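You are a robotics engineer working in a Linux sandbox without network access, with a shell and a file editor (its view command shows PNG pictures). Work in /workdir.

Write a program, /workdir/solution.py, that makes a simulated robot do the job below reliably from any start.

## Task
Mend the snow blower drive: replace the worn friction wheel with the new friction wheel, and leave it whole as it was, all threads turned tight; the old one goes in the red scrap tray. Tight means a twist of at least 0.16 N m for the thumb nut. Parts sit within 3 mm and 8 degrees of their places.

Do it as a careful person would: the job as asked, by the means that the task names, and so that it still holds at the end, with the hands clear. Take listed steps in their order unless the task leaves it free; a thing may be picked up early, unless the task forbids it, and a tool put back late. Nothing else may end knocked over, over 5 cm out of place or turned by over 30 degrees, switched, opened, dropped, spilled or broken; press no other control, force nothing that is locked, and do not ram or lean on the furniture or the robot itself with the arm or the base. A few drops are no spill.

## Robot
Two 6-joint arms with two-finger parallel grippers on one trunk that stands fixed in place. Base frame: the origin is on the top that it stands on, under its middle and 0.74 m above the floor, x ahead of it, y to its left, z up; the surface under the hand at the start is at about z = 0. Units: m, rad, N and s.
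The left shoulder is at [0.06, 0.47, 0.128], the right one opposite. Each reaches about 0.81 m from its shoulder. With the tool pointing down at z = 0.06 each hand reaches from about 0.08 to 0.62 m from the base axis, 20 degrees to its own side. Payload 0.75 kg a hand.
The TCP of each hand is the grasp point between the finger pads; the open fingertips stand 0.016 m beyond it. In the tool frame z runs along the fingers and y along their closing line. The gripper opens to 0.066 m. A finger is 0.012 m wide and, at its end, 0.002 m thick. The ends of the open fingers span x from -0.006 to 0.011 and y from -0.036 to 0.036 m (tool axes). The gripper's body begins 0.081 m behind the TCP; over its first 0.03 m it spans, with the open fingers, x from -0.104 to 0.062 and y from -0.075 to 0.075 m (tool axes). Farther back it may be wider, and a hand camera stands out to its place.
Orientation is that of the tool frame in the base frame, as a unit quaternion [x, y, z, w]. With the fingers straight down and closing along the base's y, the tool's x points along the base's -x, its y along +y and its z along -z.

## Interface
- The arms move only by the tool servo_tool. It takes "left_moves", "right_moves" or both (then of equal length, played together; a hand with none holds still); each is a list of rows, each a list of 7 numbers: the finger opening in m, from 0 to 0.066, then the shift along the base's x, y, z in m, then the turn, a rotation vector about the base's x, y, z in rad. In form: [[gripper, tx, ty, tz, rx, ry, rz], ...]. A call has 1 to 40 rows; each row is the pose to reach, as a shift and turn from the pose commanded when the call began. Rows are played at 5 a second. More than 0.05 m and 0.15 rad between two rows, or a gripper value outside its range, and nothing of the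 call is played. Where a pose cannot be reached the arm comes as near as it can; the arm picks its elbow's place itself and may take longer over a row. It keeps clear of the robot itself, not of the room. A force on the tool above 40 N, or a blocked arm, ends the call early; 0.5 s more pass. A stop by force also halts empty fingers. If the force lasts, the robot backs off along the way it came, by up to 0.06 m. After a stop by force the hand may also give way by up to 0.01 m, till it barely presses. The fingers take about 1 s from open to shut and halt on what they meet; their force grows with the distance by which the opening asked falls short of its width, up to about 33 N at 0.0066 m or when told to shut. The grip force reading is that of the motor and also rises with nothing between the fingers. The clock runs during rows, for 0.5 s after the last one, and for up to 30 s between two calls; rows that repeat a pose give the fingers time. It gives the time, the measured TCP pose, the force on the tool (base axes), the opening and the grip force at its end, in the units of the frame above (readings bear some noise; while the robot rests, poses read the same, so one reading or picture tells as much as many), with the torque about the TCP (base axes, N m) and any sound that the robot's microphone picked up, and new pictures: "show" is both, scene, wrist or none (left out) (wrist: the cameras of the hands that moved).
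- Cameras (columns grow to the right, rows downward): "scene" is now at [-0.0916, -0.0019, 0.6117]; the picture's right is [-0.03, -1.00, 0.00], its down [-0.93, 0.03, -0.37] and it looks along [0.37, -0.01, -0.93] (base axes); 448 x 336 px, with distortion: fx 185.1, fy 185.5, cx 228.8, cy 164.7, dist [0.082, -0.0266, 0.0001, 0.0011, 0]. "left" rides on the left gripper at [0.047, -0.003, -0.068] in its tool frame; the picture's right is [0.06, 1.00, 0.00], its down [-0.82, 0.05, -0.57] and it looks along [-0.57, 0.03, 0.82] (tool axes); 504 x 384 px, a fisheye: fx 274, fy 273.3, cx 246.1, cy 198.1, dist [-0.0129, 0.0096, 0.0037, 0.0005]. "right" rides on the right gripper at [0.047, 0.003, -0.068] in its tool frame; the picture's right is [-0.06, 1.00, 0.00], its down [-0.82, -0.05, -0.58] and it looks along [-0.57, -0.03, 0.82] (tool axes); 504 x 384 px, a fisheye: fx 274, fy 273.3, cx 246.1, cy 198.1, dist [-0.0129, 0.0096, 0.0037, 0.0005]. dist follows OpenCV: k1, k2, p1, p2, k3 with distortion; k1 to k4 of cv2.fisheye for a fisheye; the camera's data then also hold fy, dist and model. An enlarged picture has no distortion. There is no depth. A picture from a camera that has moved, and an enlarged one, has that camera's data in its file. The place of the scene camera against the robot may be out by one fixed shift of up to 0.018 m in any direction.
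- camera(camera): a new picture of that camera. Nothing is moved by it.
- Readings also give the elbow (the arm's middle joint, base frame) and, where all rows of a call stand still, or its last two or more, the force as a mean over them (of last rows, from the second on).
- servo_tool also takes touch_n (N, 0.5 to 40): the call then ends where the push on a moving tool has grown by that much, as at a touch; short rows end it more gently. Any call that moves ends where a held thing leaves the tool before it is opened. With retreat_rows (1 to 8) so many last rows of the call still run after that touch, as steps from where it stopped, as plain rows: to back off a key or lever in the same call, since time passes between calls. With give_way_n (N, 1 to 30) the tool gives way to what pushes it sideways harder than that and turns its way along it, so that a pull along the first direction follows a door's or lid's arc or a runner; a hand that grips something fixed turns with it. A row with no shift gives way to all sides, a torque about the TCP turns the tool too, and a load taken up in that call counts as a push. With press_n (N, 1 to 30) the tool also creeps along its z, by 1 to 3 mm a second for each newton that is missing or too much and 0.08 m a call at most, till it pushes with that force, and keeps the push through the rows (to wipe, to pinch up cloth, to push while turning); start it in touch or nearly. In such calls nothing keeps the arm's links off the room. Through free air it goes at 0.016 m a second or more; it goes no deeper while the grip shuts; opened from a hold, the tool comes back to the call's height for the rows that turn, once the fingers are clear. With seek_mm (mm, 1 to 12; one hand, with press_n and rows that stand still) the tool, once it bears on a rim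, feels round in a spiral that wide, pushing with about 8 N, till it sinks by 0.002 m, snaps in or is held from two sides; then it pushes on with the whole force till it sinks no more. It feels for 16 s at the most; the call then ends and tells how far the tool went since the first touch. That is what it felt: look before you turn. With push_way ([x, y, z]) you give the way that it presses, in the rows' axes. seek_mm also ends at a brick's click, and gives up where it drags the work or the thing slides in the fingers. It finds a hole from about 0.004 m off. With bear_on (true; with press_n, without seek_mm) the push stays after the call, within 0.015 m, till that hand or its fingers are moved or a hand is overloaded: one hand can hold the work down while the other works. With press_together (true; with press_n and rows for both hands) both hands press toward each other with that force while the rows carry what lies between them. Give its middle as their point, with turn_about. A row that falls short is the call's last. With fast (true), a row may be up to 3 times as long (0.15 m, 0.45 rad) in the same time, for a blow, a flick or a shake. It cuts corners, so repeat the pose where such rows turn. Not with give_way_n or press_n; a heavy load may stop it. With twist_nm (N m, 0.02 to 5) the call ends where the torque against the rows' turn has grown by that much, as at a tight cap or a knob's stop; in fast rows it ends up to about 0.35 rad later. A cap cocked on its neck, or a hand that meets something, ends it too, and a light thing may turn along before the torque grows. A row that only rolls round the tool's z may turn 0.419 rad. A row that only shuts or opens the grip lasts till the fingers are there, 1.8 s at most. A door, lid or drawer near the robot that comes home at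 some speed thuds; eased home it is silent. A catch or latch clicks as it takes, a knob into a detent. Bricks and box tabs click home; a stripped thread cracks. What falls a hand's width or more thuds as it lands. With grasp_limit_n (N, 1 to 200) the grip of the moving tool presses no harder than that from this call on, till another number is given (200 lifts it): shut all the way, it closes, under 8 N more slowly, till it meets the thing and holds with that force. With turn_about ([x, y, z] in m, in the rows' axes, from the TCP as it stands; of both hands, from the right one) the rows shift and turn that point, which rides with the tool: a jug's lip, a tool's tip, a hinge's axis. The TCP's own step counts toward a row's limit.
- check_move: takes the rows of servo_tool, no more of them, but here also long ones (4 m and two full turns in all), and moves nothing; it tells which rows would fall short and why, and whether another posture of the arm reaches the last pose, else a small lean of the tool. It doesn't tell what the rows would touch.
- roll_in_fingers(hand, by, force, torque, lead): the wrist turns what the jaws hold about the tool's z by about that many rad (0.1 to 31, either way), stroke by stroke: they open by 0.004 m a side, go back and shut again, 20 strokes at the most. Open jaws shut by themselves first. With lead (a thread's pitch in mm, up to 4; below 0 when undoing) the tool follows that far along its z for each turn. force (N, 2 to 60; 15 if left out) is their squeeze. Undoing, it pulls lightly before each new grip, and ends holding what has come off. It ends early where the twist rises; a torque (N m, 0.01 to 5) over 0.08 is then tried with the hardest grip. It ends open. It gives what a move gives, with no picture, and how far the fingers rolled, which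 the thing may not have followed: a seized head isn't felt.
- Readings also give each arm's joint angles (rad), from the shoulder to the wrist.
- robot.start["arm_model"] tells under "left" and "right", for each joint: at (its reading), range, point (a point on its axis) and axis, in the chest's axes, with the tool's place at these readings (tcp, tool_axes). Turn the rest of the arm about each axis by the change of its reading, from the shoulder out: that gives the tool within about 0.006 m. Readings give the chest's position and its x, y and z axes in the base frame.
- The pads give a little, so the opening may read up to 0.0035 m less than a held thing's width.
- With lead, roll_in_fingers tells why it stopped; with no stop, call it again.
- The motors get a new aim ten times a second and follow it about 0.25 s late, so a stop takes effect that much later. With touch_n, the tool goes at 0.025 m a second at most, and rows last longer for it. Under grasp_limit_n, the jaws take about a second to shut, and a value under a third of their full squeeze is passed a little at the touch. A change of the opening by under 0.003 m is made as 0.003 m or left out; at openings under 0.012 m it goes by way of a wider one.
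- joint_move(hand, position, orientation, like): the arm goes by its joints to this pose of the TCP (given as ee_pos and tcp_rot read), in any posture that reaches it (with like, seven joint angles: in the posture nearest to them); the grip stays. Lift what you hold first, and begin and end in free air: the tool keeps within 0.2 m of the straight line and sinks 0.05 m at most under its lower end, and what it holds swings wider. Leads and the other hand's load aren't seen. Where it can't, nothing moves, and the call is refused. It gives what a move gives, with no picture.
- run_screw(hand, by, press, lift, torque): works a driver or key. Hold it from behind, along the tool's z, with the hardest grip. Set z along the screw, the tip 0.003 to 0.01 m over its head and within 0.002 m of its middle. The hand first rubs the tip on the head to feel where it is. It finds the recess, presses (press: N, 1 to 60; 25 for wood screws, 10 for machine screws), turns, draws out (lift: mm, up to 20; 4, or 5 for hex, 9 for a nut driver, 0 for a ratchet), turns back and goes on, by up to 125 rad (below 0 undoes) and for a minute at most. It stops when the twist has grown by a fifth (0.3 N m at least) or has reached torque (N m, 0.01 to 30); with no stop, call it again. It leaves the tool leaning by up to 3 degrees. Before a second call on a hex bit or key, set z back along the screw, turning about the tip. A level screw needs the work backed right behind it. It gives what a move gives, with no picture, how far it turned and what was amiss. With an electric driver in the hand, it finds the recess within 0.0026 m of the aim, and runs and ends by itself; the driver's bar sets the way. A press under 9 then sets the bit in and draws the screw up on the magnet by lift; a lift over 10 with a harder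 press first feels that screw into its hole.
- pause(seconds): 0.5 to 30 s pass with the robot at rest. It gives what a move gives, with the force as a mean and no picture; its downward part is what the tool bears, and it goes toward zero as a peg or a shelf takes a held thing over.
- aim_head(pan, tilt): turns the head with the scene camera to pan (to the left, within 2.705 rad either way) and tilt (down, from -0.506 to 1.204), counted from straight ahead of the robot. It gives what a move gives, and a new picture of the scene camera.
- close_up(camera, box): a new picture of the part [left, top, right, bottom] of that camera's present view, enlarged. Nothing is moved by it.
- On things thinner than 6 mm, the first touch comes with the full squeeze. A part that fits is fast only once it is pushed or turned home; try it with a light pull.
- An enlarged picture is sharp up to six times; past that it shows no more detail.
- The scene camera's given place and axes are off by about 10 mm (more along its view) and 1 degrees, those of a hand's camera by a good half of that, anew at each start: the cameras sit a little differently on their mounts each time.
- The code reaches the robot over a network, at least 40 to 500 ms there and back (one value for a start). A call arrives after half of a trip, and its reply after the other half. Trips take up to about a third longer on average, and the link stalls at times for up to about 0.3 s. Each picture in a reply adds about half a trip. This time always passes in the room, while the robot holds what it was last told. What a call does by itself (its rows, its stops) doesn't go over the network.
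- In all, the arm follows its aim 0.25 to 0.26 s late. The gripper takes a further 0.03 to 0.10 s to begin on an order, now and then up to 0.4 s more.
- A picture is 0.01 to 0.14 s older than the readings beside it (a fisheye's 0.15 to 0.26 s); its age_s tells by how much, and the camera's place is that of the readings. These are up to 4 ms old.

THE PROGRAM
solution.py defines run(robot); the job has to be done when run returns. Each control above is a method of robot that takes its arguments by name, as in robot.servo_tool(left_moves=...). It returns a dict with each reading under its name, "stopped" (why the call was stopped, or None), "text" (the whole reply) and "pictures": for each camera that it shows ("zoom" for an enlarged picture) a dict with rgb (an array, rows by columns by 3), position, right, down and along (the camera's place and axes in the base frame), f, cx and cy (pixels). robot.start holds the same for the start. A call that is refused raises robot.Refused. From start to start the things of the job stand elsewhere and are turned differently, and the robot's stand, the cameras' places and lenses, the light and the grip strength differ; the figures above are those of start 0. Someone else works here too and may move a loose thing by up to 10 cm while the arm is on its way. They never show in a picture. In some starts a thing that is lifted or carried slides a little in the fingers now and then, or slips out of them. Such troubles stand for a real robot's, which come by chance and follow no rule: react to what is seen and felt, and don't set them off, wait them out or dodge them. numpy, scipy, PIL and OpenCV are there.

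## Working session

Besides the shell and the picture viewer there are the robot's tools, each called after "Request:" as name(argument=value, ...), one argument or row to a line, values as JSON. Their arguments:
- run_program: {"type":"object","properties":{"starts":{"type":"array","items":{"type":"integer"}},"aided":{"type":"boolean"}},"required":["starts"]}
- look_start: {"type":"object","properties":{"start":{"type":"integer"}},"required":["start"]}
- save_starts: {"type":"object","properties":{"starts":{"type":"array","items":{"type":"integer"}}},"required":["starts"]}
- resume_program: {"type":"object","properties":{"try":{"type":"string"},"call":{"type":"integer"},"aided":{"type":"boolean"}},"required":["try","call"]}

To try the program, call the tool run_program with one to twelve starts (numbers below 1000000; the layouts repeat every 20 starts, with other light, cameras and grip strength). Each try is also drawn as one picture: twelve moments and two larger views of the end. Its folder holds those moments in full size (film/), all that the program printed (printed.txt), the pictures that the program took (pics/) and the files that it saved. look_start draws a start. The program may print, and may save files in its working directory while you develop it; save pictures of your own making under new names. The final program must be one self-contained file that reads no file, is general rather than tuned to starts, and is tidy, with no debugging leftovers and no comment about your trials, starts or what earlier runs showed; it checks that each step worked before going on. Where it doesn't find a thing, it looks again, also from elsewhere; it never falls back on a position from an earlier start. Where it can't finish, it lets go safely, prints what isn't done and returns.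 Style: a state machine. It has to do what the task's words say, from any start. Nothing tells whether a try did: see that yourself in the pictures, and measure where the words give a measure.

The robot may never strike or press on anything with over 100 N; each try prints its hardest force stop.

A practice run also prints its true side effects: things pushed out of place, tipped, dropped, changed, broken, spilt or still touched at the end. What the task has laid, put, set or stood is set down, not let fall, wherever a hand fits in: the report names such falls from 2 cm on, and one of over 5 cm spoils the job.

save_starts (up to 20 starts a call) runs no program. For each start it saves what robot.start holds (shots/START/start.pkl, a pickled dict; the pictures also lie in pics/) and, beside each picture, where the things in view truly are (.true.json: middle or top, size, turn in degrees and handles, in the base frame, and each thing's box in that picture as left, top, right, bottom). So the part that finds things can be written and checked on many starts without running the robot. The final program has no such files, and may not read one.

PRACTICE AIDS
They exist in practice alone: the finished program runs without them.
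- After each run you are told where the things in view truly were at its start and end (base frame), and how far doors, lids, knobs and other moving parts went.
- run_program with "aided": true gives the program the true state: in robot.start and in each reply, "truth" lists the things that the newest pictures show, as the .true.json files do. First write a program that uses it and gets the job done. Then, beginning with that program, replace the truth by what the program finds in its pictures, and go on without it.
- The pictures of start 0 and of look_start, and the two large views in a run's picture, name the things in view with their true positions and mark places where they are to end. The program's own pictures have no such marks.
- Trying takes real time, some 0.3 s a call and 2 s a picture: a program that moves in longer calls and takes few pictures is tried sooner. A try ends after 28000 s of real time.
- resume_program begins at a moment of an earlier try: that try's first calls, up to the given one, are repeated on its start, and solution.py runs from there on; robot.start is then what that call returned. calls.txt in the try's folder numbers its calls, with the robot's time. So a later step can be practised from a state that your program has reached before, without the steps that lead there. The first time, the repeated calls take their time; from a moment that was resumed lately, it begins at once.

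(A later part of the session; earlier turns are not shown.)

```bash
cd /workdir/dev && wc -l p*.py && cat p4_bench.py && cat ../runs/062_start237/printed.txt | tail -40
```

```text
    9 p0_head.py
  383 p1_vision.py
   87 p2_parts.py
  373 p3_hand.py
  369 p4_bench.py
  355 p5_job.py
  183 p6_rescue.py
  180 p7_job.py
    7 pv.py
 1946 total


# ---------------------------------------------------------------- the table, as the scene camera shows it

CELL = 0.005
GRID = np.stack(np.meshgrid(np.arange(-0.1, 0.7, CELL), np.arange(-0.75, 0.75, CELL), [0.0]), -1)[:, :, 0]


def cell(points):
    index = np.round((points[..., :2] - GRID[0, 0, :2]) / CELL).astype(int)[..., ::-1]
    return tuple(np.clip(index, 0, np.array(GRID.shape[:2]) - 1).T)


def distance_to(mask):
    return cv2.distanceTransform((~mask).astype(np.uint8), cv2.DIST_L2, 5) * CELL


def clutter(view):
    """Which cells of the table show anything but a plain surface."""
    image = np.log(cv2.GaussianBlur(view.rgb.astype(np.float32), (0, 0), 0.8) + 20)
    slope = np.hypot(cv2.Sobel(image, -1, 1, 0), cv2.Sobel(image, -1, 0, 1)).max(-1) / 8
    uv = view.project(GRID).astype(np.float32)
    return cv2.remap(slope, uv[..., 0], uv[..., 1], cv2.INTER_LINEAR, borderValue=1) > 0.035


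def covered(view, at, radius, height):
    """Which cells of the table an upright cylinder hides."""
    eye = view.place[:3, 3]
    return np.any([norm((GRID + (eye - GRID) * z / eye[2] - at)[..., :2]) < radius
                   for z in np.linspace(0, height, 6)], axis=0)


def level(T, z):
    return flat((T[0, 3], T[1, 3], z), yaw_of(T))


def around(step):
    """Level offsets to try, each with no turn: none, then two rings."""
    rings = [(radius, a) for radius, count in ((1, 6), (2, 9)) for a in np.arange(count) * 2 * np.pi / count]
    return [(step * radius * np.array([np.cos(a), np.sin(a), 0]), 0.0) for radius, a in [(0, 0)] + rings]


# ---------------------------------------------------------------- what is known of the things

CLEAR = 0.135
STROKE = 50 * DEG
PITCH, THREAD = 1.25 * MM, 7.5 * MM
# Room round a parked part, from ample to scant: to low things, to tall things and to the limit of the arm's reach.
MARGINS = ((0.035, 0.125, 0.04), (0.03, 0.1, 0.025), (0.025, 0.08, 0.01))


class Part:
    """`state` is fitted (on the drive, `raised` above its seat), held, lying (upright on the table), astray (any
    other way), lost or scrapped. Lengths are given in mm: `width` is where the fingers take it, `grip` the height
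    of their pads on it, `seat` its place on the drive. `refuge` lists a place off the drive that has room for it,
    `missed` the headings at which the fingers have gone for it in vain."""

    def __init__(self, name, shape, radius, width, grip, seat):
        self.name, self.shape = name, shape
        self.loose = FALLEN_NUT if shape is NUT else shape.without('hole')
        self.radius, self.width, self.grip = radius * MM, width * MM, grip * MM
        self.seat = np.array(seat) * MM
        self.opening = min(OPEN, self.width + 0.018)
        self.holes = 'hole' in shape.edges['tag']
        self.least = 0.55 if shape is PLATE else 0.7
        self.step = self.radius / 20 + 0.002
        self.gripper = gripper_points(self.opening)
        self.state, self.pose, self.grasp, self.refuge, self.missed = 'fitted', None, None, [], []
        self.raised, self.tight, self.seen, self.counted = 0.0, False, False, False

    def middle(self, place):
        return carry(place, self.grip * UP)

    def likeness(self, fit):
        """How well a fit bears the part out; a scrap of outline is not enough. The plate's steel rim can melt into
        the table, so its collar counts too."""
        least = 60 if self.radius > 0.05 else 32
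        return np.mean([fit.share(tag, least) for tag in ((None, 'collar') if self.shape is PLATE else (None,))])

    def tool(self, place, heading, lean=0.0):
        """The tool pose that holds the part where it is at `place`, with the pads flat on its sides."""
        axes, axis = pointing_down(heading, lean), place[:3, 2]
        closing = axes[:, 1]
        return pads_at(self.middle(place), onto(closing, closing - axis * (closing @ axis)) @ axes)

    def lose(self, place):
        """Takes in that the part is no longer known to be as it was; `place` is where to look first."""
        self.state, self.pose = 'lost', place
        self.raised, self.tight, self.seen, self.counted = 0.0, False, False, False


class Bench:
    """Where the things are, how to find them and how a hand gets to them."""

    def __init__(self, robot):
        self.link = Link(robot)
        self.hands = [Hand(self.link, side) for side in ('right', 'left')]
        self.bearing = Part('bearing', BEARING, 20, 39, 7, (0, 0, 105))
        self.nuts = [Part('thumb nut', NUT, 14, 25.4, 26, (*at, 56)) for at in STUDS]
        self.plate = Part('clamp plate', PLATE, 62, 51.5, 11.5, (0, 0, 53))
        self.worn = Part('worn wheel', WORN, 76, 39.2, 16, (0, 0, 50))
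        self.new = Part('new wheel', NEW, 76, 39.2, 16, (0, 0, 50))
        self.new.state = 'lying'
        self.parts = [self.bearing, *self.nuts, self.plate, self.worn, self.new]
        self.scene_shift = np.zeros(3)
        self.drive = self.tray = self.room = None
        self.busy = None

    # the drive

    def seat(self, part):
        return self.drive @ flat(part.seat + part.raised * UP)

    def drive_shape(self, without=None):
        shape = SHAFT
        if self.worn.state != 'fitted' and self.new.state != 'fitted':
            shape = shape + FLANGE
        hidden = ('hole', 'worn', 'new', 'hub') if self.plate.state == 'fitted' else ('hole',)
        clamped = PLATE_ON_WORN if self.worn.state == 'fitted' else PLATE_ON_NEW
        for part in self.parts:
            if part.state == 'fitted' and part is not without:
                own = clamped if part is self.plate else part.shape.without(*hidden)
                shape = shape + own.shifted(*(part.seat + part.raised * UP) / MM)
        return shape

    def sight_drive(self, hand, view=None):
        """Learns the hand's error from how its camera sees the drive; gives the picture."""
        view = view or hand.look()
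        fit = best_fit(Fit(view, self.drive_shape(), self.drive, slack * np.array([0.6, 0.6, 0.6, 3, 3, 3]),
                           pose(None, view.tool[:3, 3]), slack, hand.load(view)) for slack in (0.005, 0.012))
        note('drive', hand, view, fit)
        if fit.share() < 0.55:
            raise Trouble('the drive does not look as it should')
        hand.correct(view, fit.pose, self.drive)
        hand.remember()
        return view

    def confirm(self, part, view):
        """Checks in a picture that a thumb nut or the bearing sits on the drive as it is thought to."""
        seat = self.seat(part)
        fit = Fit(view, part.shape, seat, [0.0007, 0.0007, 0.003, 0.01, 0.01, 0.01], slack=0.004,
                  others=[(self.drive_shape(without=part), self.drive)])
        note('confirm', part, fit, seat)
        if fit.share() < 0.5 or norm((fit.pose - seat)[:3, 3]) > 0.004:
            part.lose(seat)
            raise Trouble(f'the {part.name} does not sit as it should')

    def meet_drive(self, hand):
        """A hand's first look at the drive, whose place only the scene camera has given so far."""
        view, shape = self.look_at(hand, self.drive[:3, 3] + 0.09 * UP, 0.1), self.drive_shape()
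        found = search(view, shape, self.drive, 0.06, 0.003, np.arange(-10, 11, 5) * DEG)
        fit = max((Fit(view, shape, T, [0.01, 0.01, 0.01, 0.05, 0.05, 0.08], slack=0.01) for _, T in found),
                  key=Fit.share)
        note('meet', hand, view, fit)
        if fit.share() < 0.55 or fit.share('nut') < 0.5:
            raise Trouble('the hand camera does not find the drive')
        if not any(other.known_errors for other in self.hands):
            self.scene_shift = (fit.pose @ flat(0.15 * UP) - self.drive)[:3, 3] * (1, 1, 0)
            self.drive = moved(self.drive, self.scene_shift)
        hand.correct(view, fit.pose, self.drive)
        hand.remember()

    def level_on(self, hand, view, seen, z):
        """Learns the hand's tilt and height from a thing that stands level at z; gives the thing's pose."""
        tilt, tcp = onto(seen[:3, 2], UP), view.tool[:3, 3]
        place = level(pose(tilt, tcp - tilt @ tcp) @ seen, z)
        hand.correct(view, seen, place)
        return place

    # the scene camera

    def scene(self):
        view = View(self.link.call('camera', camera='scene')['pictures']['scene'])
        view.place = moved(view.place, self.scene_shift)
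        return view

    def scan(self, shape, step, yaws, least, what):
        """Finds a thing anywhere on the table; turns the head if it is not seen."""
        for pan in (0.0, -0.6, 0.6):
            if abs(self.link.last['head pan, tilt'][0] - pan) > 0.1:
                self.link.call('aim_head', pan=pan, tilt=1.2)
            view = self.scene()
            score, T = search(view, shape, flat((0.25, pan / 2, 0)), 0.45, step, yaws, 1)[0]
            note('scan', what, score, T)
            if score > least:
                return level(Fit(view, shape, T, [0.01, 0.01, 1e-4, 1e-4, 1e-4, 0.1], slack=0.008).pose, 0)
        raise Trouble(f'the {what} is not to be seen')

    def scan_tray(self):
        self.tray = self.scan(TRAY, 0.01, np.arange(0, 90, 10) * DEG, 0.6, 'scrap tray')

    def map_room(self):
        """How far each cell of the table is from its edge or any thing, and from things that may be tall."""
        view = self.scene()
        marks = clutter(view) & ~covered(view, self.new.pose[:3, 3], 0.1, 0.02)
        known = covered(view, self.tray[:3, 3], 0.145, 0.025) | covered(view, self.drive[:3, 3], 0.095, 0.1)
        dense = cv2.blur((marks & ~known).astype(np.float32), (9, 9)) > 0.35
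        dense = distance_to(distance_to(dense) > 0.04) > 0.04
        _, patches = cv2.connectedComponents((distance_to(marks) > 0.012).astype(np.uint8))
        table = patches == np.argmax(np.bincount(patches[(patches > 0) & (norm(GRID - self.drive[:3, 3]) < 0.3)]))
        ahead = [patches[cell(hand.shoulder * (1, 1.04, 1) + (x, 0, 0))] for hand in self.hands for x in (0.2, 0.26)]
        table |= np.isin(patches, ahead) & (patches > 0)
        self.room = distance_to(~table) + 0.012, distance_to(dense)

    def free_spots(self, hand, part, margins=MARGINS):
        """Yields the places at which a hand can put a part down: roomy ones first, and of those the ones near the
        drive that leave room to get at the part even if it is moved."""
        low, tall = self.room
        away = norm(GRID - self.drive[:3, 3])
        cost = away + 3 * np.maximum(0, 0.2 - tall) + 3 * np.maximum(0, 0.09 - low)
        for to_low, to_tall, to_limit in margins:
            free = (low > part.radius + to_low) & (tall > to_tall) & (away > max(0.17, part.radius + 0.13))
            for other in self.parts:
                if other.state == 'lying' and other is not part:
                    free &= norm((GRID - other.pose[:3, 3])[..., :2]) > part.radius + other.radius + to_low + 0.005
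            for point in GRID[free][np.argsort(cost[free])]:
                tool = part.tool(flat(point), 0)
                if hand.spare(tool, moved(tool, CLEAR * UP)) > to_limit:
                    yield flat(point)

    def free_spot(self, hand, part, margins=MARGINS):
        return list(islice(self.free_spots(hand, part, margins), 1))

    # getting about

    def use(self, hand):
        """Makes way for a hand; with None, leaves both at rest."""
        if self.busy not in (None, hand):
            self.rest(self.busy)
        self.busy = hand

    def rest(self, hand, ahead=0.0):
        hand.rise(0.17)
        hand.move(pose(pointing_down(0), hand.shoulder * (1, 1, 0) + (0.22 + ahead, 0, 0.29)))

    def travel(self, hand, target, near=0.004):
        """Goes to a tool pose, or as near to its tilt as the arm reaches, by way of a safe height."""
        self.use(hand)
        safe = CLEAR + (max(0.016, norm(hand.held.grasp[:3, 3])) if hand.held else 0.016)
        way = difference(target, hand.tool)
        far = norm(way[:2]) > 0.03 or norm(way[3:]) > 0.3
        if far:
            hand.rise(safe)
            hand.recall(target)
            if target[2, 3] < safe - 0.01:
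                hand.go(hand.eased(moved(target, UP * (safe - target[2, 3]))), near=0.02)
        hand.go(hand.eased(target), near)

    def look_at(self, hand, point, distance, heading=None):
        """A picture taken with the fingers pointing at a point from a distance above it."""
        tool = pose(None, point + distance * UP)
        tool[:3, :3] = pointing_down(hand.azimuth(tool) if heading is None else heading)
        hand.opening = OPEN
        self.travel(hand, hand.eased(tool @ pose(None, (0.2 * distance, 0, 0)), about=point), near=0.01)
        return hand.look()

    def crowding(self, tool):
        """How near the gripper's long side comes to things that may be tall, from 0 to 1."""
        gap = min(self.room[1][cell(carry(tool, (-0.104, y, -0.08)))] for y in (-0.07, 0.07))
        return max(0, 1 - gap / 0.06)

    def strain(self, hand, part, tool, lift=0.04):
        """How awkward a tool pose at a part is, with what the gripper would meet there and what would block its
        camera's view; infinite out of reach or under the drive."""
        spare = hand.spare(tool, moved(tool, lift * UP))
        if spare < 0:
            return np.inf
        cost = abs(hand.roll(tool)) + 60 * max(0, 0.03 - spare) + 4 * self.crowding(tool)
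        if part.state == 'astray' or tool[2, 3] < 0.05:
            things = [(self.drive_shape(without=part), self.drive), (TRAY_WALL, self.tray),
                      *((other.shape, other.pose) for other in self.parts
                        if other.state == 'lying' and other is not part)]
            met = [shape.hides(carry(inverse(T) @ tool, part.gripper), 10 * UP).sum() for shape, T in things]
            cost += np.inf if met[0] > 3 and tool[2, 3] < 0.05 else 0.5 * sum(met)
            pads, eye = carry(inverse(self.drive) @ tool, np.array([PAD, hand.mount[:3, 3]]))
            cost += 3 * things[0][0].hides(pads[None], eye + 0.025 * UP).sum()
            cost += 2 * np.maximum(0, np.cos(heading_of(tool) - np.array(part.missed))).sum()
            cost += 0.2 * np.clip(1 - self.room[1][cell(carry(tool, part.gripper))] / 0.035, 0, 1).sum()
        return cost

    def effort(self, hand, part, place, heading, lean):
        """How awkward it is for a hand to hold a part at a place in this way; infinite if it cannot."""
        tool, offset = part.tool(place, heading, lean), (place - self.drive)[:2, 3]
        on_drive = place[2, 3] > 0.03
        if on_drive and part in self.nuts and abs(wrap(heading - np.arctan2(*offset[::-1]), np.pi)) > STROKE:
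            return np.inf
        if on_drive and part.holes and abs(wrap(heading - yaw_of(place), THIRD)) > 30 * DEG:
            return np.inf
        return self.strain(hand, part, tool, CLEAR - place[2, 3] if on_drive else 0.04)

    def plan(self, part, start, ends, hands=None):
        """Picks the hand and the least lean that take a part from its place to one of `ends(hand)`.
        Gives the hand, the end and its tool poses at both."""
        choices = [(hand, end) for hand in hands or self.hands for end in ends(hand)]
        for size in np.arange(0, 36, 3) * DEG:
            options = []
            for (hand, end), lean in ((choice, lean) for choice in choices for lean in {size, -size}):
                locked = part.holes and end[2, 3] > 0.03
                later = HEADINGS + (yaw_of(end) - yaw_of(start)) * locked
                first, second = (np.array([self.effort(hand, part, place, heading, lean) for heading in choice])
                                 for place, choice in ((start, HEADINGS), (end, later)))
                a, b = [np.argmin(first + second)] * 2 if locked else (np.argmin(first), np.argmin(second))
                if np.isfinite(first[a] + second[b]):
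                    options.append((first[a] + second[b] + 4 * norm((end - start)[:2, 3]), hand, end,
                                    part.tool(start, HEADINGS[a], lean), part.tool(end, later[b], lean)))
            if options:
                note('plan', part, size, min(options, key=lambda option: option[0]))
                return min(options, key=lambda option: option[0])[1:]
        if part.state == 'lying':
            part.state = 'astray'
        raise Trouble(f'no hand can move the {part.name} from where it is')

    # loose parts

    def spot(self, hand, part, view):
        """The fit of a part that stands at or near its last place in a hand's picture, if it is there."""
        shape, tilt = part.shape.without('hole'), 0.03 if part.radius > 0.05 else 0.008
        spread = [0.006, 0.006, 0.003, tilt, tilt, 0.02]
        others = [other.pose for other in self.parts if other.state == 'lying' and other is not part]
        hiding = [(self.drive_shape(), self.drive), *hand.load(view)]
        fits = [Fit(view, shape, part.pose, spread, others=hiding)]
        if part.likeness(fits[0]) < 0.75:
            fits += [Fit(view, shape, T, spread, others=hiding)
                     for _, T in search(view, shape, part.pose, 0.13, part.step, count=5)]
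        fits = [fit for fit in fits if all(norm((fit.pose - T)[:2, 3]) > 0.02 for T in others)]
        fit = max(fits, key=lambda fit: part.likeness(fit) - norm((fit.pose - part.pose)[:2, 3]), default=None)
        note('see', hand, view, fit, part)
        if fit is None or part.likeness(fit) < part.least:
            return None
        if part.holes:
            fit = Fit(view, part.shape, turn_to_holes(view, part.shape, fit.pose), spread, slack=0.002, others=hiding)
            note('holes', hand, view, fit, part)
        return fit

    def see(self, hand, part, view=None):
        """Finds a loose part with a hand's camera and takes the hand's tilt from it; gives whether it did."""
        view = view or hand.look()
        fit = self.spot(hand, part, view)
        if fit:
            part.pose = self.level_on(hand, view, fit.pose, part.pose[2, 3])
        return fit is not None

    def see_tray(self, hand):
        """Finds the tray with a hand's camera; gives the picture."""
        for _ in range(2):
            view = self.look_at(hand, self.tray[:3, 3], 0.17)
            found = search(view, TRAY, self.tray, 0.12, 0.006, np.arange(-20, 21, 5) * DEG)
            fit = max((Fit(view, TRAY, T, [0.01, 0.01, 0.004, 0.03, 0.03, 0.08]) for _, T in found), key=Fit.share)
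            note('tray', hand, view, fit)
            if fit.share() > 0.6:
                self.tray = self.level_on(hand, view, fit.pose, 0)
                hand.remember()
                return view
            self.rest(hand)
            self.scan_tray()
        raise Trouble('the hand camera does not find the scrap tray')

    def see_held(self, hand):
        """Measures how the part lies in the fingers; gives the picture."""
        part, view = hand.held, hand.look()
        if part.holes and not part.seen:
            part.grasp = inverse(view.tool) @ turn_to_holes(view, part.shape, view.tool @ part.grasp)
        fit = best_fit(Fit(view, part.shape, view.tool @ part.grasp, slack * np.array([0.6, 0.2, 0.5, 4, 12, 6]),
                           view.tool @ pose(None, PAD), slack) for slack in (0.003, 0.009))
        note('held', hand, view, fit, part)
        if fit.share() < 0.45:
            raise Trouble(f'the {part.name} does not lie in the fingers as it should')
        part.grasp = inverse(view.tool) @ fit.pose
        return view
While trying to pull the bearing off: the bearing slipped out of the fingers.
While trying to take the thumb nuts off: there is no room for the thumb nut.
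While trying to take the thumb nuts off: the fingers missed the thumb nut.
While trying to take the thumb nuts off: there is no room for the thumb nut.
While trying to pick up a fallen part: the right hand was stopped on its way down.
While trying to pick up a fallen part: the right hand was stopped on its way down.
While trying to pick up a fallen part: the right hand was stopped on its way down.
While trying to pick up a fallen part: the fingers did not close on the thumb nut.
While trying to pick up a fallen part: the thumb nut is not where it was.
While trying to pick up a fallen part: the right hand was stopped on its way: stopped in row 2 (right hand): the force on the tool passed its limit at 45 N (the readings are from after the stop); the commanded pose is now the measured one.
Not done: take the thumb nuts off; lift the clamp plate off; put the worn wheel in the scrap tray; put the new wheel on; put the clamp plate on; screw the thumb nuts on tight; put the bearing on; push the bearing home; check the whole.
```

```bash
cd /workdir/dev && cat p5_job.py
```

```text
# ---------------------------------------------------------------- handling the parts

NUT_OPEN, ASTRIDE_SHAFT = 0.035, 0.026
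TIGHT = 0.4
TRAY_FLOOR, STUD_TOP, HUB_TOP, SHAFT_TOP, BEARING_TOP = 0.004, 0.07, 0.074, 0.1195, 0.012


class Fitter(Bench):
    """Takes parts off the drive and puts them on."""

    def close_in(self, hand, part, tool):
        """Brings the open fingers down to a tool pose at a part on the drive, looking on the way."""
        for height in (CLEAR + 0.02, max(tool[2, 3] + 0.022, 0.112)):
            self.travel(hand, moved(tool, UP * (height - tool[2, 3])))
            view = self.sight_drive(hand)
        if not part.holes and part is not self.worn:
            self.confirm(part, view)
        hand.approach(tool)

    def clasp(self, hand, part, place):
        """Shuts the fingers on a part that stands at `place`."""
        hand.grip(0.0)
        note('clasp', hand, part)
        if abs(hand.width - part.width) > 0.004:
            hand.grip(part.opening)
            part.lose(place)
            raise Trouble(f'the fingers did not close on the {part.name}')
        hand.hold(part, place)

    def release(self, hand, state, opening=None):
        """Takes the push off the part that was set down, and lets go of it."""
        part = hand.held
        hand.shift(0.002 * UP)
        hand.held, part.state = None, state
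        hand.grip(opening or part.opening)
        note('release', hand, part)

    def lift_off(self, part, hand, tool):
        """Draws a part up off the shaft."""
        hand.opening = part.opening
        self.close_in(hand, part, tool)
        self.clasp(hand, part, self.seat(part))
        part.raised, part.seen = 0.0, False
        for height in (hand.underside + 0.025, CLEAR):
            hand.rise(hand.height + height - hand.underside, step=0.006)
        self.see_held(hand)

    def lift_clear(self, hand):
        """Lifts a part that was just grasped a little, drawing it out first if it lies under the drive's rim."""
        part = hand.held
        outward = (part.middle(part.pose) - self.drive[:3, 3]) * (1, 1, 0)
        overlap = part.radius + self.new.radius + 0.008 - norm(outward)
        if overlap > 0 and hand.height < 0.05:
            hand.move(moved(hand.tool, overlap * unit(outward) + 0.006 * UP), step=0.006, exact=True)
        hand.rise(hand.height + 0.03, step=0.008)

    def set_down(self, hand, place, heading):
        """Lowers the held part until it stands at a place, and lets go; gives False if the place is taken."""
        part = hand.held
        self.travel(hand, moved(hand.putting(place, heading), 0.05 * UP))
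        view = self.see_held(hand)
        for other in self.parts:
            if other.state == 'lying' and norm((other.pose - place)[:2, 3]) < 0.13 + part.radius + other.radius:
                fit = self.spot(hand, other, view)
                if fit and norm((fit.pose - other.pose)[:2, 3]) > 0.02:
                    other.pose, other.seen = level(fit.pose, other.pose[2, 3]), False
                    if norm((other.pose - place)[:2, 3]) < part.radius + other.radius + 0.03:
                        return False
        target = hand.putting(place, heading)
        hand.go(hand.eased(moved(target, 0.035 * UP)))
        hand.approach(moved(target, 0.016 * UP))
        if not hand.lower(moved(target, -0.02 * UP)) or hand.height > target[2, 3] + 0.014:
            raise Trouble(f'the {part.name} does not come to stand where it should')
        hand.error[2] -= hand.underside - place[2, 3]
        hand.remember()
        part.pose = level(hand.tool @ part.grasp, place[2, 3])
        self.release(hand, 'lying')
        hand.rise(hand.height + 0.05)
        if not self.see(hand, part):
            part.lose(part.pose)
            raise Trouble(f'the {part.name} does not stand where it was put')
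        return True

    def park(self, hand):
        """Puts the held part down at a free place on the table."""
        part = hand.held
        for _ in range(3):
            for place in self.free_spot(hand, part):
                heading = min(HEADINGS, key=lambda heading: self.strain(hand, part, hand.putting(place, heading)))
                if self.set_down(hand, place, heading):
                    return
        raise Trouble(f'there is no room for the {part.name}')

    def fetch(self, part, ends, hands=None):
        """Picks a part up from the table so that it can be brought to one of `ends(hand)`.
        Gives the hand, the end and the tool's heading there."""
        for _ in range(6):
            planned = part.pose
            hand, end, tool, goal = self.plan(part, planned, ends, hands)
            above = moved(goal, UP * (CLEAR - end[2, 3]))
            if part.holes and part.seen and end[2, 3] > 0.03 and not hand.knows(above):
                hand.opening = OPEN
                self.travel(hand, above)
                self.sight_drive(hand)
            first, hand.opening = not part.seen, OPEN
            part.lose(planned)
            self.travel(hand, moved(tool, 0.06 * UP))
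            if not self.see(hand, part):
                part.missed.append(heading_of(tool))
                raise Trouble(f'the {part.name} is not where it was')
            change, part.state, part.seen = difference(part.pose, planned), 'lying', True
            if norm(change[:2]) < 0.015 and not (part.holes and (first or abs(wrap(change[5], THIRD)) > 8 * DEG)):
                break
        else:
            raise Trouble(f'the {part.name} does not stay in its place')
        part.missed.append(heading_of(tool))
        hand.opening, aimed = part.opening, part.pose
        hand.go(pads_at(part.middle(aimed) + 0.025 * UP, tool[:3, :3]))
        if not self.see(hand, part) or norm((part.pose - aimed)[:2, 3]) > 0.008:
            raise Trouble(f'the {part.name} has moved')
        hand.approach(pads_at(part.middle(part.pose), tool[:3, :3]))
        self.clasp(hand, part, part.pose)
        part.refuge = part.refuge or [part.pose]
        self.lift_clear(hand)
        self.see_held(hand)
        return hand, end, heading_of(goal)

    def take(self, part, ends, hands=None):
        """Takes a part from the table or the drive; gives the same as `fetch`."""
        if part.state == 'lying':
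            return self.fetch(part, ends, hands)
        hand, end, tool, goal = self.plan(part, self.seat(part), ends, hands)
        self.lift_off(part, hand, tool)
        return hand, end, heading_of(goal)

    def take_off(self, part):
        """Takes a part off the shaft and puts it down, where there is ample room if a hand has that."""
        ample = any(self.free_spot(hand, part, MARGINS[:1]) for hand in self.hands)
        self.park(self.take(part, lambda hand: self.free_spot(hand, part, MARGINS[:1] if ample else MARGINS))[0])

    def scrap(self, part):
        """Sets a part down in the middle of the scrap tray."""
        def ends(hand):
            return [level(self.tray, TRAY_FLOOR)]

        hand = self.plan(part, self.seat(part) if part.state == 'fitted' else part.pose, ends)[0]
        self.see_tray(hand)
        part.refuge = ends(hand)
        hand, end, heading = self.take(part, ends, [hand])
        if not self.set_down(hand, end, heading):
            raise Trouble('something lies in the tray')
        self.check_scrapped(hand, part)

    def check_scrapped(self, hand, part):
        if not self.see(hand, part, self.see_tray(hand)) or norm((part.pose - self.tray)[:2, 3]) > 0.025:
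            part.lose(part.pose)
            raise Trouble(f'the {part.name} does not lie in the tray')
        part.state = 'scrapped'

    def hover(self, hand, place, heading, height):
        """The tool pose that has the held part upright over a place, with its underside at a height."""
        return hand.putting(moved(place, UP * (height - place[2, 3])), heading, THIRD if hand.held.holes else None)

    def take_aim(self, hand):
        """A look at the held part and, unless that hides it, at the drive."""
        view = self.see_held(hand)
        if not hand.held.holes:
            self.sight_drive(hand, view)

    def bring_over(self, hand, place, heading):
        self.travel(hand, self.hover(hand, place, heading, CLEAR))
        self.take_aim(hand)

    def feel_in(self, hand, place, heading, rim, floor, tries):
        """Lowers the held part at a place until its underside gets well past the height `rim`, toward `floor`.
        If it bears on the rim, it is lifted and tried at the next offset."""
        for shift, yaw in tries:
            aimed = moved(place, shift) @ flat((0, 0, 0), yaw)
            hand.go(self.hover(hand, aimed, heading, rim + 0.02))
            hand.approach(self.hover(hand, aimed, heading, rim + 0.012))
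            self.take_aim(hand)
            hand.approach(self.hover(hand, aimed, heading, rim + 0.003))
            target = self.hover(hand, aimed, heading, floor - 0.004)
            hand.lower(target)
            for _ in range(2):
                if hand.underside > floor + 0.003:
                    hand.wobble()
                    hand.lower(target)
            note('feel', hand, rim, floor, shift, yaw)
            if floor - 0.0035 < hand.underside < (rim + floor) / 2 or hand.underside < floor and floor > 0.08:
                return
            hand.rise(self.hover(hand, aimed, heading, rim + 0.01)[2, 3])
            self.see_held(hand)
        raise Trouble(f'the {hand.held.name} does not go on')

    def mount_disc(self, part):
        """Brings a wheel or the plate down over the shaft and the studs."""
        seats = [self.drive @ flat(part.seat, k * THIRD) for k in range(3)]
        hand, seat, heading = self.take(part, lambda hand: seats)
        self.bring_over(hand, seat, heading)
        if part is self.new:
            self.feel_in(hand, seat, heading, SHAFT_TOP, 0.088, around(0.002))
        yaws = np.array([0, 0, 1, -1, 2, -2, 3, -3]) * 1.2 * DEG
        rim = STUD_TOP if part is self.new else HUB_TOP
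        self.feel_in(hand, seat, heading, rim, seat[2, 3], [(np.zeros(3), yaw) for yaw in yaws])
        self.release(hand, 'fitted')
        hand.rise(CLEAR + 0.02)
        self.sight_drive(hand)

    # thumb nuts

    def stroke(self, hand, nut):
        """The headings between which a hand turns a nut, with its fingers clear of the shaft."""
        seat, options = self.seat(nut), []
        outward = np.arctan2(*(seat - self.drive)[1::-1, 3])
        for middle in (outward, outward + np.pi):
            tool = nut.tool(seat, middle)
            roll = hand.roll(tool) - hand.error[5]
            low, high = np.clip([roll - STROKE, roll + STROKE], 0.05 - ROLL, ROLL - 0.05) - roll + middle
            crowding = max(self.crowding(nut.tool(seat, heading)) for heading in (low, middle, high))
            options.append((3 * (low - high) + 4 * crowding + 0.5 * np.cos(middle), low, high))
        return min(options)[1:]

    def nut_hand(self, nut):
        def spare(hand):
            tool = nut.tool(self.seat(nut), self.stroke(hand, nut)[0] + 0.5)
            return min(0.015, hand.spare(tool, moved(tool, 0.04 * UP)))
        return max(self.hands, key=spare)

    def straddle(self, hand, nut, start, end):
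        """Puts the open fingers round a nut at the heading `start`; gives that tool pose for a seated nut."""
        hand.opening = NUT_OPEN
        tool, other = (hand.eased(nut.tool(self.seat(nut), heading)) for heading in (start, end))
        self.travel(hand, moved(other, UP * (CLEAR + 0.02 - other[2, 3])))
        hand.spin_true(start - end)
        self.close_in(hand, nut, tool)
        return moved(tool, -nut.raised * UP)

    def turn_nut(self, hand, nut, home, angle):
        """Grips a nut and turns it by one stroke; bears down on one whose thread has yet to take."""
        fix = difference(moved(home, nut.raised * UP), hand.tool) / 2
        fix *= min(1, 0.1 / (norm(fix[3:]) + 1e-9))
        if angle <= 0 and nut.raised == THREAD:
            fix[2] = min(fix[2], -0.001)
        hand.spin(angle, [(NUT_OPEN, *fix), (0, *fix)])
        note('stroke', hand, nut, fix)
        if abs(hand.width - nut.width) > 0.005:
            hand.grip(NUT_OPEN)
            nut.lose(self.seat(nut))
            raise Trouble('the fingers missed the thumb nut')
        nut.raised = np.clip(nut.raised + PITCH * angle / (2 * np.pi), 0, THREAD)

    def tighten(self, hand, nut, home, angle):
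        """One slow stroke. Where the nut begins to resist, the wrist goes on in small steps until the twist is
        enough, for a stop on torque turns it back a little. Gives whether the nut is tight."""
        def left():
            return abs(angle) - wrap(heading_of(home) - heading_of(hand.tool))

        self.turn_nut(hand, nut, home, 0.0)
        hand.spin(angle, step=0.1, same_axis=True, twist_nm=0.25)
        note('twist', hand, left())
        for _ in range(20):
            if hand.twist > TIGHT or left() < 8 * DEG:
                break
            hand.spin(-5 * DEG, same_axis=True)
            note('twist', hand, left())
        nut.raised = max(0, nut.raised - PITCH * (abs(angle) - left()) / (2 * np.pi))
        return hand.twist > TIGHT

    def turn_back(self, hand, home):
        back = wrap(heading_of(home) - heading_of(hand.tool))
        hand.spin(back, [(NUT_OPEN, 0, 0, 0, 0, 0, 0)] * 2, same_axis=True)

    def unscrew(self, nut):
        """Turns a nut off its stud; ends holding it."""
        hand = self.nut_hand(nut)
        low, high = self.stroke(hand, nut)
        home = self.straddle(hand, nut, low, high)
        for _ in range(int(1.5 * THREAD / PITCH * 2 * np.pi / (high - low))):
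            self.turn_nut(hand, nut, home, high - low)
            if nut.raised < THREAD:
                self.turn_back(hand, home)
                continue
            hand.hold(nut, self.seat(nut))
            if hand.pull():
                hand.rise(hand.height + 0.015)
                self.see_held(hand)
                return hand
            hand.held, nut.state = None, 'fitted'
            hand.shift(-0.005 * UP)
            self.turn_back(hand, home)
        raise Trouble('the thumb nut does not come off')

    def place_nut(self, nut):
        """Sets a nut on the tip of its stud."""
        hand, seat, heading = self.fetch(nut, lambda hand: [self.drive @ flat(nut.seat + THREAD * UP)])
        self.bring_over(hand, seat, heading)
        self.feel_in(hand, seat, heading, STUD_TOP, seat[2, 3], around(0.0012))
        self.release(hand, 'fitted', NUT_OPEN)
        nut.raised, nut.counted = THREAD, True

    def screw(self, nut):
        """Runs a nut down, briskly while its turns are counted, and tightens it. If it will not, it is taken off."""
        hand = self.nut_hand(nut)
        low, high = self.stroke(hand, nut)
        home = moved(self.straddle(hand, nut, high, low), -0.001 * UP)
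        for _ in range(int(1.5 * THREAD / PITCH * 2 * np.pi / (high - low))):
            if nut.counted and nut.raised > 0.45 * PITCH:
                self.turn_nut(hand, nut, home, low - high)
            elif self.tighten(hand, nut, home, low - high):
                hand.grip(NUT_OPEN)
                note('twist', hand, 0)
                nut.tight, nut.raised = True, 0.0
                return
            self.turn_back(hand, home)
        nut.raised = THREAD
        self.park(self.unscrew(nut))
        raise Trouble('the thumb nut does not become tight')

    # the bearing

    def slip_on(self, part):
        """Sets the bearing on the end of the shaft."""
        hand, seat, heading = self.take(part, lambda hand: [self.drive @ flat(part.seat)])
        self.bring_over(hand, seat, heading)
        self.link.heard = ''
        self.feel_in(hand, seat, heading, SHAFT_TOP, 0.109, around(0.0015))
        self.release(hand, 'fitted')
        part.raised, part.tight = 0.0, 'snap' in self.link.heard
        hand.rise(CLEAR + 0.02)

    def push_home(self, part):
        """Pushes on the bearing with the fingertips, one each side of the shaft, until it snaps home."""
        hand, _, tool, _ = self.plan(part, self.seat(part), lambda hand: [self.seat(part)])
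        tool = moved(tool, carry(self.seat(part), BEARING_TOP * UP) - carry(tool, TIP))
        hand.opening = ASTRIDE_SHAFT
        self.close_in(hand, part, moved(tool, 0.006 * UP))
        self.link.heard = ''
        if not hand.lower(moved(tool, -0.008 * UP)):
            raise Trouble('the fingertips miss the bearing')
        for force in (20, 26, 30):
            hand.servo([[hand.opening, 0, 0, 0, 0, 0, 0]] * 8, press_n=force)
            note('press', hand)
            if 'snap' in self.link.heard:
                break
        else:
            hand.sink(tool, 0.03, touch_n=38)
            note('press', hand)
        hand.ease_off()
        hand.rise(CLEAR + 0.02)
        part.tight = 'snap' in self.link.heard
        if not part.tight:
            raise Trouble('the bearing does not snap home')
```

```bash
cd /workdir/dev && cat p6_rescue.py p7_job.py; ls ../runs/062_start237
```

```text
# ---------------------------------------------------------------- parts that have slipped or fallen

LEANS = (-32 * DEG, 52 * DEG)
PICK_LEAN = -30 * DEG
RED, BLUE = (0, 1), (2, 0)


def patches(view, colour, z):
    """Where on the level z the picture shows patches of a colour that are about as large as a small part."""
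    more, less = np.moveaxis(cv2.GaussianBlur(view.rgb.astype(np.float32), (0, 0), 0.8)[..., colour], -1, 0)
    mask = (more - less > 0.27 * (more + less + 20)).astype(np.uint8)
    _, _, stats, centres = cv2.connectedComponentsWithStats(mask)
    points = view.on_level(np.nan_to_num(centres), z)
    size = np.sqrt(stats[:, cv2.CC_STAT_AREA]) * norm(points - view.place[:3, 3]) / view.f[0]
    return points[(size > 0.008) & (size < 0.036)]


def all_round(T, count):
    return [flat((0, 0, 0), yaw) @ T for yaw in np.arange(count) * 2 * np.pi / count]


def rests(part):
    """The ways in which a part may come to rest after a fall."""
    if part.shape is NUT:
        return [np.eye(4), NUT_ON_HEAD, *all_round(NUT_ON_SIDE, 18)]
    tilts = np.array([25, 45] if part.shape is BEARING else [12, 24]) * DEG
    propped = [pose(turn((0, tilt, 0)), part.radius * np.sin(tilt) * UP) for tilt in tilts]
    return [np.eye(4), *(T for way in propped for T in all_round(way, 9))]


def doubt(part, place):
    """What counts against a pose: a disc seldom stays propped up, and a flat ring can pass for a slanted one."""
    return 0.15 * (part.shape is not NUT and tilt_of(place) > 7 * DEG)


class Rescuer(Fitter):
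    """Finds lost parts however they lie, and stands them upright at a free place."""

    def fit_anyhow(self, view, part, guesses, margin=0.05):
        """The pose, at any tilt, of a part that lies about as one of the first guesses says; None if it does not."""
        twins = [other.middle(self.seat(other) if other.state == 'fitted' else other.pose) for other in self.parts
                 if other is not part and other.shape is part.shape and other.state != 'lost']
        guesses = [T for T in guesses if all(norm(part.middle(T) - twin) > 0.024 for twin in twins)]
        fits = [Fit(view, part.loose, T, [0.004, 0.004, 0.004, 0.08, 0.08, 0.01], T @ flat(part.grip * UP),
                    others=[(self.drive_shape(), self.drive)]) for T in guesses[:12]]
        most = max((fit.hit.sum() for fit in fits), default=0) + 1
        fit = max(fits, key=lambda fit: part.likeness(fit) + 0.5 * fit.hit.sum() / most - doubt(part, fit.pose),
                  default=None)
        note('any', self.busy, view, fit, part)
        return fit.pose if fit and part.likeness(fit) > part.least + margin else None

    def restings(self, view, part, centre, span):
        """The poses, likeliest first, in which a part may rest on the level of a point and within `span` of it."""
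        if part.radius < 0.05:
            spots = patches(view, RED if part in self.nuts else BLUE, centre[2] + 0.016) - 0.016 * UP
        else:
            spots = [T[:3, 3] for _, T in search(view, part.loose, flat(centre), span, part.step)]
        found = [search(view, part.loose, flat(spot) @ rest, 5 * part.step, part.step, count=1)[0]
                 for spot in spots if norm(spot - centre) < span for rest in rests(part)]
        found.sort(key=lambda found: doubt(part, found[1]) - found[0])
        return [T for _, T in found if self.room[1][cell(T[:3, 3])] > 0]

    def find_on_drive(self, hand, part):
        """Looks for a part on the shaft or its stud, upright or cocked, then on top of the drive and beside it."""
        small, middle = part.radius < 0.05, self.drive[:3, 3]
        view = self.look_at(hand, middle + 0.07 * UP, 0.11)
        if small:
            self.sight_drive(hand, view)
        seat = self.drive @ flat(part.seat)
        perches = [moved(seat, z * UP) for z in (0, THREAD, 0.02)]
        perches += [seat @ T for T in all_round(pose(turn((0, 22 * DEG, 0)), 0.009 * UP), 9) if small]
        place = self.fit_anyhow(view, part, perches)
        for centre, span in ((middle + 0.058 * UP, 0.075), (middle, 0.25)):
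            if place is None:
                place = self.fit_anyhow(view, part, self.restings(view, part, centre, span))
        return place

    def find_on_table(self, part, point):
        """Looks for a part round a point of the table, if a hand can safely get over it."""
        hand = min(self.hands, key=lambda hand: norm(hand.shoulder - point) - 0.1 * (hand is self.busy))
        if (self.room[1][cell(point)] < 0.08 or abs(point[1]) > abs(hand.shoulder[1]) + 0.15
                or hand.spare(pose(pointing_down(0), point + 0.17 * UP)) < -0.07):
            return None
        view = self.look_at(hand, point, 0.17)
        return self.fit_anyhow(view, part, self.restings(view, part, point, 0.3))

    def locate(self, part):
        """Looks for a lost part at its last place, then round about, and takes in how it lies."""
        last = part.middle(part.pose) * (1, 1, 0)
        near_drive = norm(last - self.drive[:3, 3]) < 0.1
        place = self.find_on_drive(self.busy, part) if near_drive else None
        for offset, _ in around(0.15)[1 if near_drive else 0:]:
            if place is None:
                place = self.find_on_table(part, last + offset)
        if place is None:
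            raise Trouble(f'the {part.name} is not to be found')
        shift = part.middle(place) - part.middle(self.drive @ flat(part.seat))
        upright = tilt_of(place) < (14 if part in self.nuts else 7) * DEG
        part.state, part.pose = 'astray', place
        if upright and norm(shift[:2]) < 0.004:
            part.state = 'fitted'
            part.raised = np.clip(shift[2], 0, THREAD) if part in self.nuts else shift[2] * (shift[2] > 0.005)
        elif upright and place[2, 3] < 0.015:
            part.state, part.pose = 'lying', level(place, TRAY_FLOOR * (norm((place - self.tray)[:2, 3]) < 0.09))
        note('found', part, place)

    def reach_for(self, part):
        """The hand, heading and lean for a part that lies astray; at best they let it be stood upright at once."""
        def cost(way):
            hand, tool = way[0], part.tool(part.pose, *way[1:])
            lean, righting = lean_to_right(inverse(tool)), lean_to_right(inverse(tool) @ part.pose)
            if abs(tool[2, 1]) > 0.2 or not LEANS[0] < lean < LEANS[1]:
                return np.inf
            return (self.strain(hand, part, tool, 0.06) + 2 * abs(lean) + 10 * abs(tool[2, 1])
                    + 3 * abs(righting) + 4 * (not LEANS[0] < righting < LEANS[1]))

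        best = min(((hand, heading, share * PICK_LEAN) for hand in self.hands for heading in HEADINGS
                    for share in (0, 0.5, -0.5, 1, -1, -1.5)), key=cost)
        note('reach', part, best, cost(best))
        if not np.isfinite(cost(best)):
            part.lose(part.pose)
            raise Trouble(f'the {part.name} lies out of reach')
        return best

    def pick_up(self, part):
        """Takes hold of a part that lies astray; gives the hand."""
        hand, heading, lean = self.reach_for(part)
        heading = heading_of(part.tool(part.pose, heading, lean))
        hand.opening = part.opening
        part.missed.append(heading)
        for height, span in ((0.06, 0.04), (0.03, 0.008)):
            self.travel(hand, moved(part.tool(part.pose, heading, lean), height * UP))
            view = hand.look()
            found = search(view, part.loose, part.pose, span, part.step)
            place = self.fit_anyhow(view, part, [T for _, T in found], margin=-0.1)
            if place is None:
                part.lose(part.pose)
                raise Trouble(f'the {part.name} is not where it was')
            part.pose = place
        tool = part.tool(part.pose, heading, lean)
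        hand.go(hand.eased(moved(tool, 0.026 * UP)))
        hand.approach(moved(tool, 0.018 * UP))
        if hand.lower(moved(tool, -0.001 * UP)):
            hand.shift(0.002 * UP)
        self.clasp(hand, part, part.pose)
        self.lift_clear(hand)
        return hand

    def put_aside(self, hand):
        """Sets what is held down at a free place by feel: upright if the tool can lean so far, else on its side
        and turned so that the next grasp can right it. With no such place in reach, it goes down where it is.
        It has to be looked for afterwards."""
        part = hand.held
        righting = lean_to_right(part.grasp)
        upright = LEANS[0] < righting < LEANS[1] or part not in self.nuts
        lean = np.clip(righting - np.sign(righting) * TOPPLED * (not upright), *LEANS)

        def cost(way):
            point, heading = way
            poses = [(heading, lean)] + [(heading + np.pi * (righting < 0), PICK_LEAN)] * (not upright)
            return sum(self.strain(hand, part, pads_at(point, pointing_down(*axes))) for axes in poses)

        height = part.grip if upright else part.radius
        places = chain(islice(self.free_spots(hand, part), 0, None, 30), part.refuge)
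        ways = ((place[:3, 3] + height * UP, heading) for place in places for heading in HEADINGS)
        ways = list(islice((way for way in ways if np.isfinite(cost(way))), 60))
        if ways:
            point, heading = min(ways, key=cost)
            note('aside', part, point, heading / DEG, lean / DEG, cost((point, heading)))
            self.travel(hand, pads_at(point + 0.045 * UP, pointing_down(heading, lean)))
        self.let_down(hand)

    def let_down(self, hand):
        """Lowers what is held until it bears on something, and lets go."""
        part = hand.held
        if not hand.lower(moved(hand.tool, -UP * (hand.height + 0.015))):
            raise Trouble(f'the {part.name} does not come to rest')
        place = hand.tool @ part.grasp
        self.release(hand, 'lost')
        part.lose(place)
        hand.rise(hand.height + 0.05)


# ---------------------------------------------------------------- the state machine

class State(Enum):
    SURVEY = 'find the drive, the new wheel and the tray'
    PULL_BEARING = 'pull the bearing off'
    UNDO_NUTS = 'take the thumb nuts off'
    LIFT_PLATE = 'lift the clamp plate off'
    SCRAP_WHEEL = 'put the worn wheel in the scrap tray'
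    FIT_WHEEL = 'put the new wheel on'
    FIT_PLATE = 'put the clamp plate on'
    SCREW_NUTS = 'screw the thumb nuts on tight'
    FIT_BEARING = 'put the bearing on'
    PUSH_BEARING = 'push the bearing home'
    INSPECT = 'check the whole'
    RECOVER = 'get the hand clear'
    SEARCH = 'find a lost part'
    RETRIEVE = 'pick up a fallen part'
    GIVE_UP = 'give up'
    DONE = 'done'


STEPS = list(State)[:list(State).index(State.RECOVER)]
MOST_FAILURES, MOST_SEARCHES, MOST_RETRIEVALS = 6, 3, 8


class Job(Rescuer):
    """One method for each state; it gives the next one. A step that fails is taken up again after RECOVER."""

    def __init__(self, robot):
        super().__init__(robot)
        self.step, self.failures, self.retrievals = State.SURVEY, Counter(), Counter()

    def run(self):
        state = self.step
        while state is not State.DONE:
            if state in STEPS:
                self.step = state
            note('state', self, state)
            try:
                state = getattr(self, state.name.lower())()
            except (Trouble, np.linalg.LinAlgError) as trouble:
                print(f'While trying to {state.value}: {trouble}.')
                note('trouble', self)
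                self.failures[state] += 1
                most = MOST_SEARCHES if state is State.SEARCH else MOST_FAILURES
                state = State.RECOVER if self.failures[state] < most else State.GIVE_UP

    # the steps of the job

    def survey(self):
        for hand in self.hands:
            for ahead in (0.0, 0.05, 0.1):
                self.rest(hand, ahead)
                if hand.calibrate():
                    break
            else:
                raise Trouble(f'the {hand.side} camera does not show its fingers')
        self.drive = self.scan(self.drive_shape(), 0.004, np.arange(0, 120, 15) * DEG, 0.45, 'drive')
        for hand in self.hands:
            hand.known_errors.clear()
        for hand in sorted(self.hands, key=lambda hand: norm(hand.shoulder - self.drive[:3, 3])):
            self.meet_drive(hand)
        self.use(None)
        self.scan_tray()
        self.new.pose = self.scan(NEW, 0.006, [0.0], 0.6, 'new wheel')
        self.map_room()
        return State.PULL_BEARING

    def pull_bearing(self):
        if self.bearing.state == 'fitted':
            self.take_off(self.bearing)
        return State.UNDO_NUTS

    def undo_nuts(self):
        for nut in self.nuts:
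            if nut.state == 'fitted':
                self.park(self.unscrew(nut))
                return State.UNDO_NUTS
        return State.LIFT_PLATE

    def lift_plate(self):
        if self.plate.state == 'fitted':
            self.take_off(self.plate)
        return State.SCRAP_WHEEL

    def scrap_wheel(self):
        if self.worn.state != 'scrapped':
            self.scrap(self.worn)
        return State.FIT_WHEEL

    def fit_wheel(self):
        if self.new.state != 'fitted' or self.new.raised:
            self.mount_disc(self.new)
        return State.FIT_PLATE

    def fit_plate(self):
        if self.plate.state != 'fitted' or self.plate.raised:
            self.mount_disc(self.plate)
        return State.SCREW_NUTS

    def screw_nuts(self):
        for nut in self.nuts:
            if nut.state == 'lying':
                self.place_nut(nut)
                return State.SCREW_NUTS
            if not nut.tight:
                self.screw(nut)
                return State.SCREW_NUTS
        return State.FIT_BEARING

    def fit_bearing(self):
        if self.bearing.state != 'fitted' or self.bearing.raised:
            self.slip_on(self.bearing)
        return State.PUSH_BEARING

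    def push_bearing(self):
        if self.bearing.state != 'fitted' or self.bearing.raised:
            return State.FIT_BEARING
        if not self.bearing.tight:
            self.push_home(self.bearing)
        return State.INSPECT

    def inspect(self):
        small = [self.bearing, *self.nuts]
        if self.worn.state != 'scrapped' or not all(part.tight for part in small):
            return State.SCRAP_WHEEL
        view = self.sight_drive(self.busy, self.look_at(self.busy, self.drive[:3, 3] + 0.09 * UP, 0.09))
        for part in small:
            self.confirm(part, view)
        hand = min(self.hands, key=lambda hand: norm(hand.shoulder - self.tray[:3, 3]))
        self.check_scrapped(hand, self.worn)
        self.use(None)
        print('The new friction wheel is on, the drive is whole and tight, and the worn wheel is in the scrap tray.')
        return State.DONE

    # trouble

    def recover(self):
        hand = self.busy
        if hand:
            hand.ease_off()
            hand.grip(hand.opening if hand.held or hand.opening else hand.width + 0.01)
            if hand.held or hand.height > 0.06:
                hand.rise(CLEAR + 0.02)
            if hand.held:
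                self.put_aside(hand)
        states = [part.state for part in self.parts]
        return State.SEARCH if 'lost' in states else State.RETRIEVE if 'astray' in states else self.step

    def search(self):
        self.locate(next(part for part in self.parts if part.state == 'lost'))
        return State.RECOVER

    def retrieve(self):
        part = next(part for part in self.parts if part.state == 'astray')
        self.retrievals[part] += 1
        if self.retrievals[part] > MOST_RETRIEVALS:
            return State.GIVE_UP
        self.put_aside(self.pick_up(part))
        return State.RECOVER

    def give_up(self):
        for hand in sorted(self.hands, key=lambda hand: hand is not self.busy):
            with suppress(Trouble):
                if hand.held:
                    self.put_aside(hand)
            with suppress(Trouble):
                if hand.held:
                    self.let_down(hand)
            with suppress(Trouble):
                hand.grip(max(hand.opening, hand.width + 0.01))
                self.rest(hand)
        print('Not done:', '; '.join(step.value for step in STEPS[STEPS.index(self.step):]) + '.')
        return State.DONE


def run(robot):
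    Job(robot).run()
calls.txt
film
film.png
pics
printed.txt
solution.py
```

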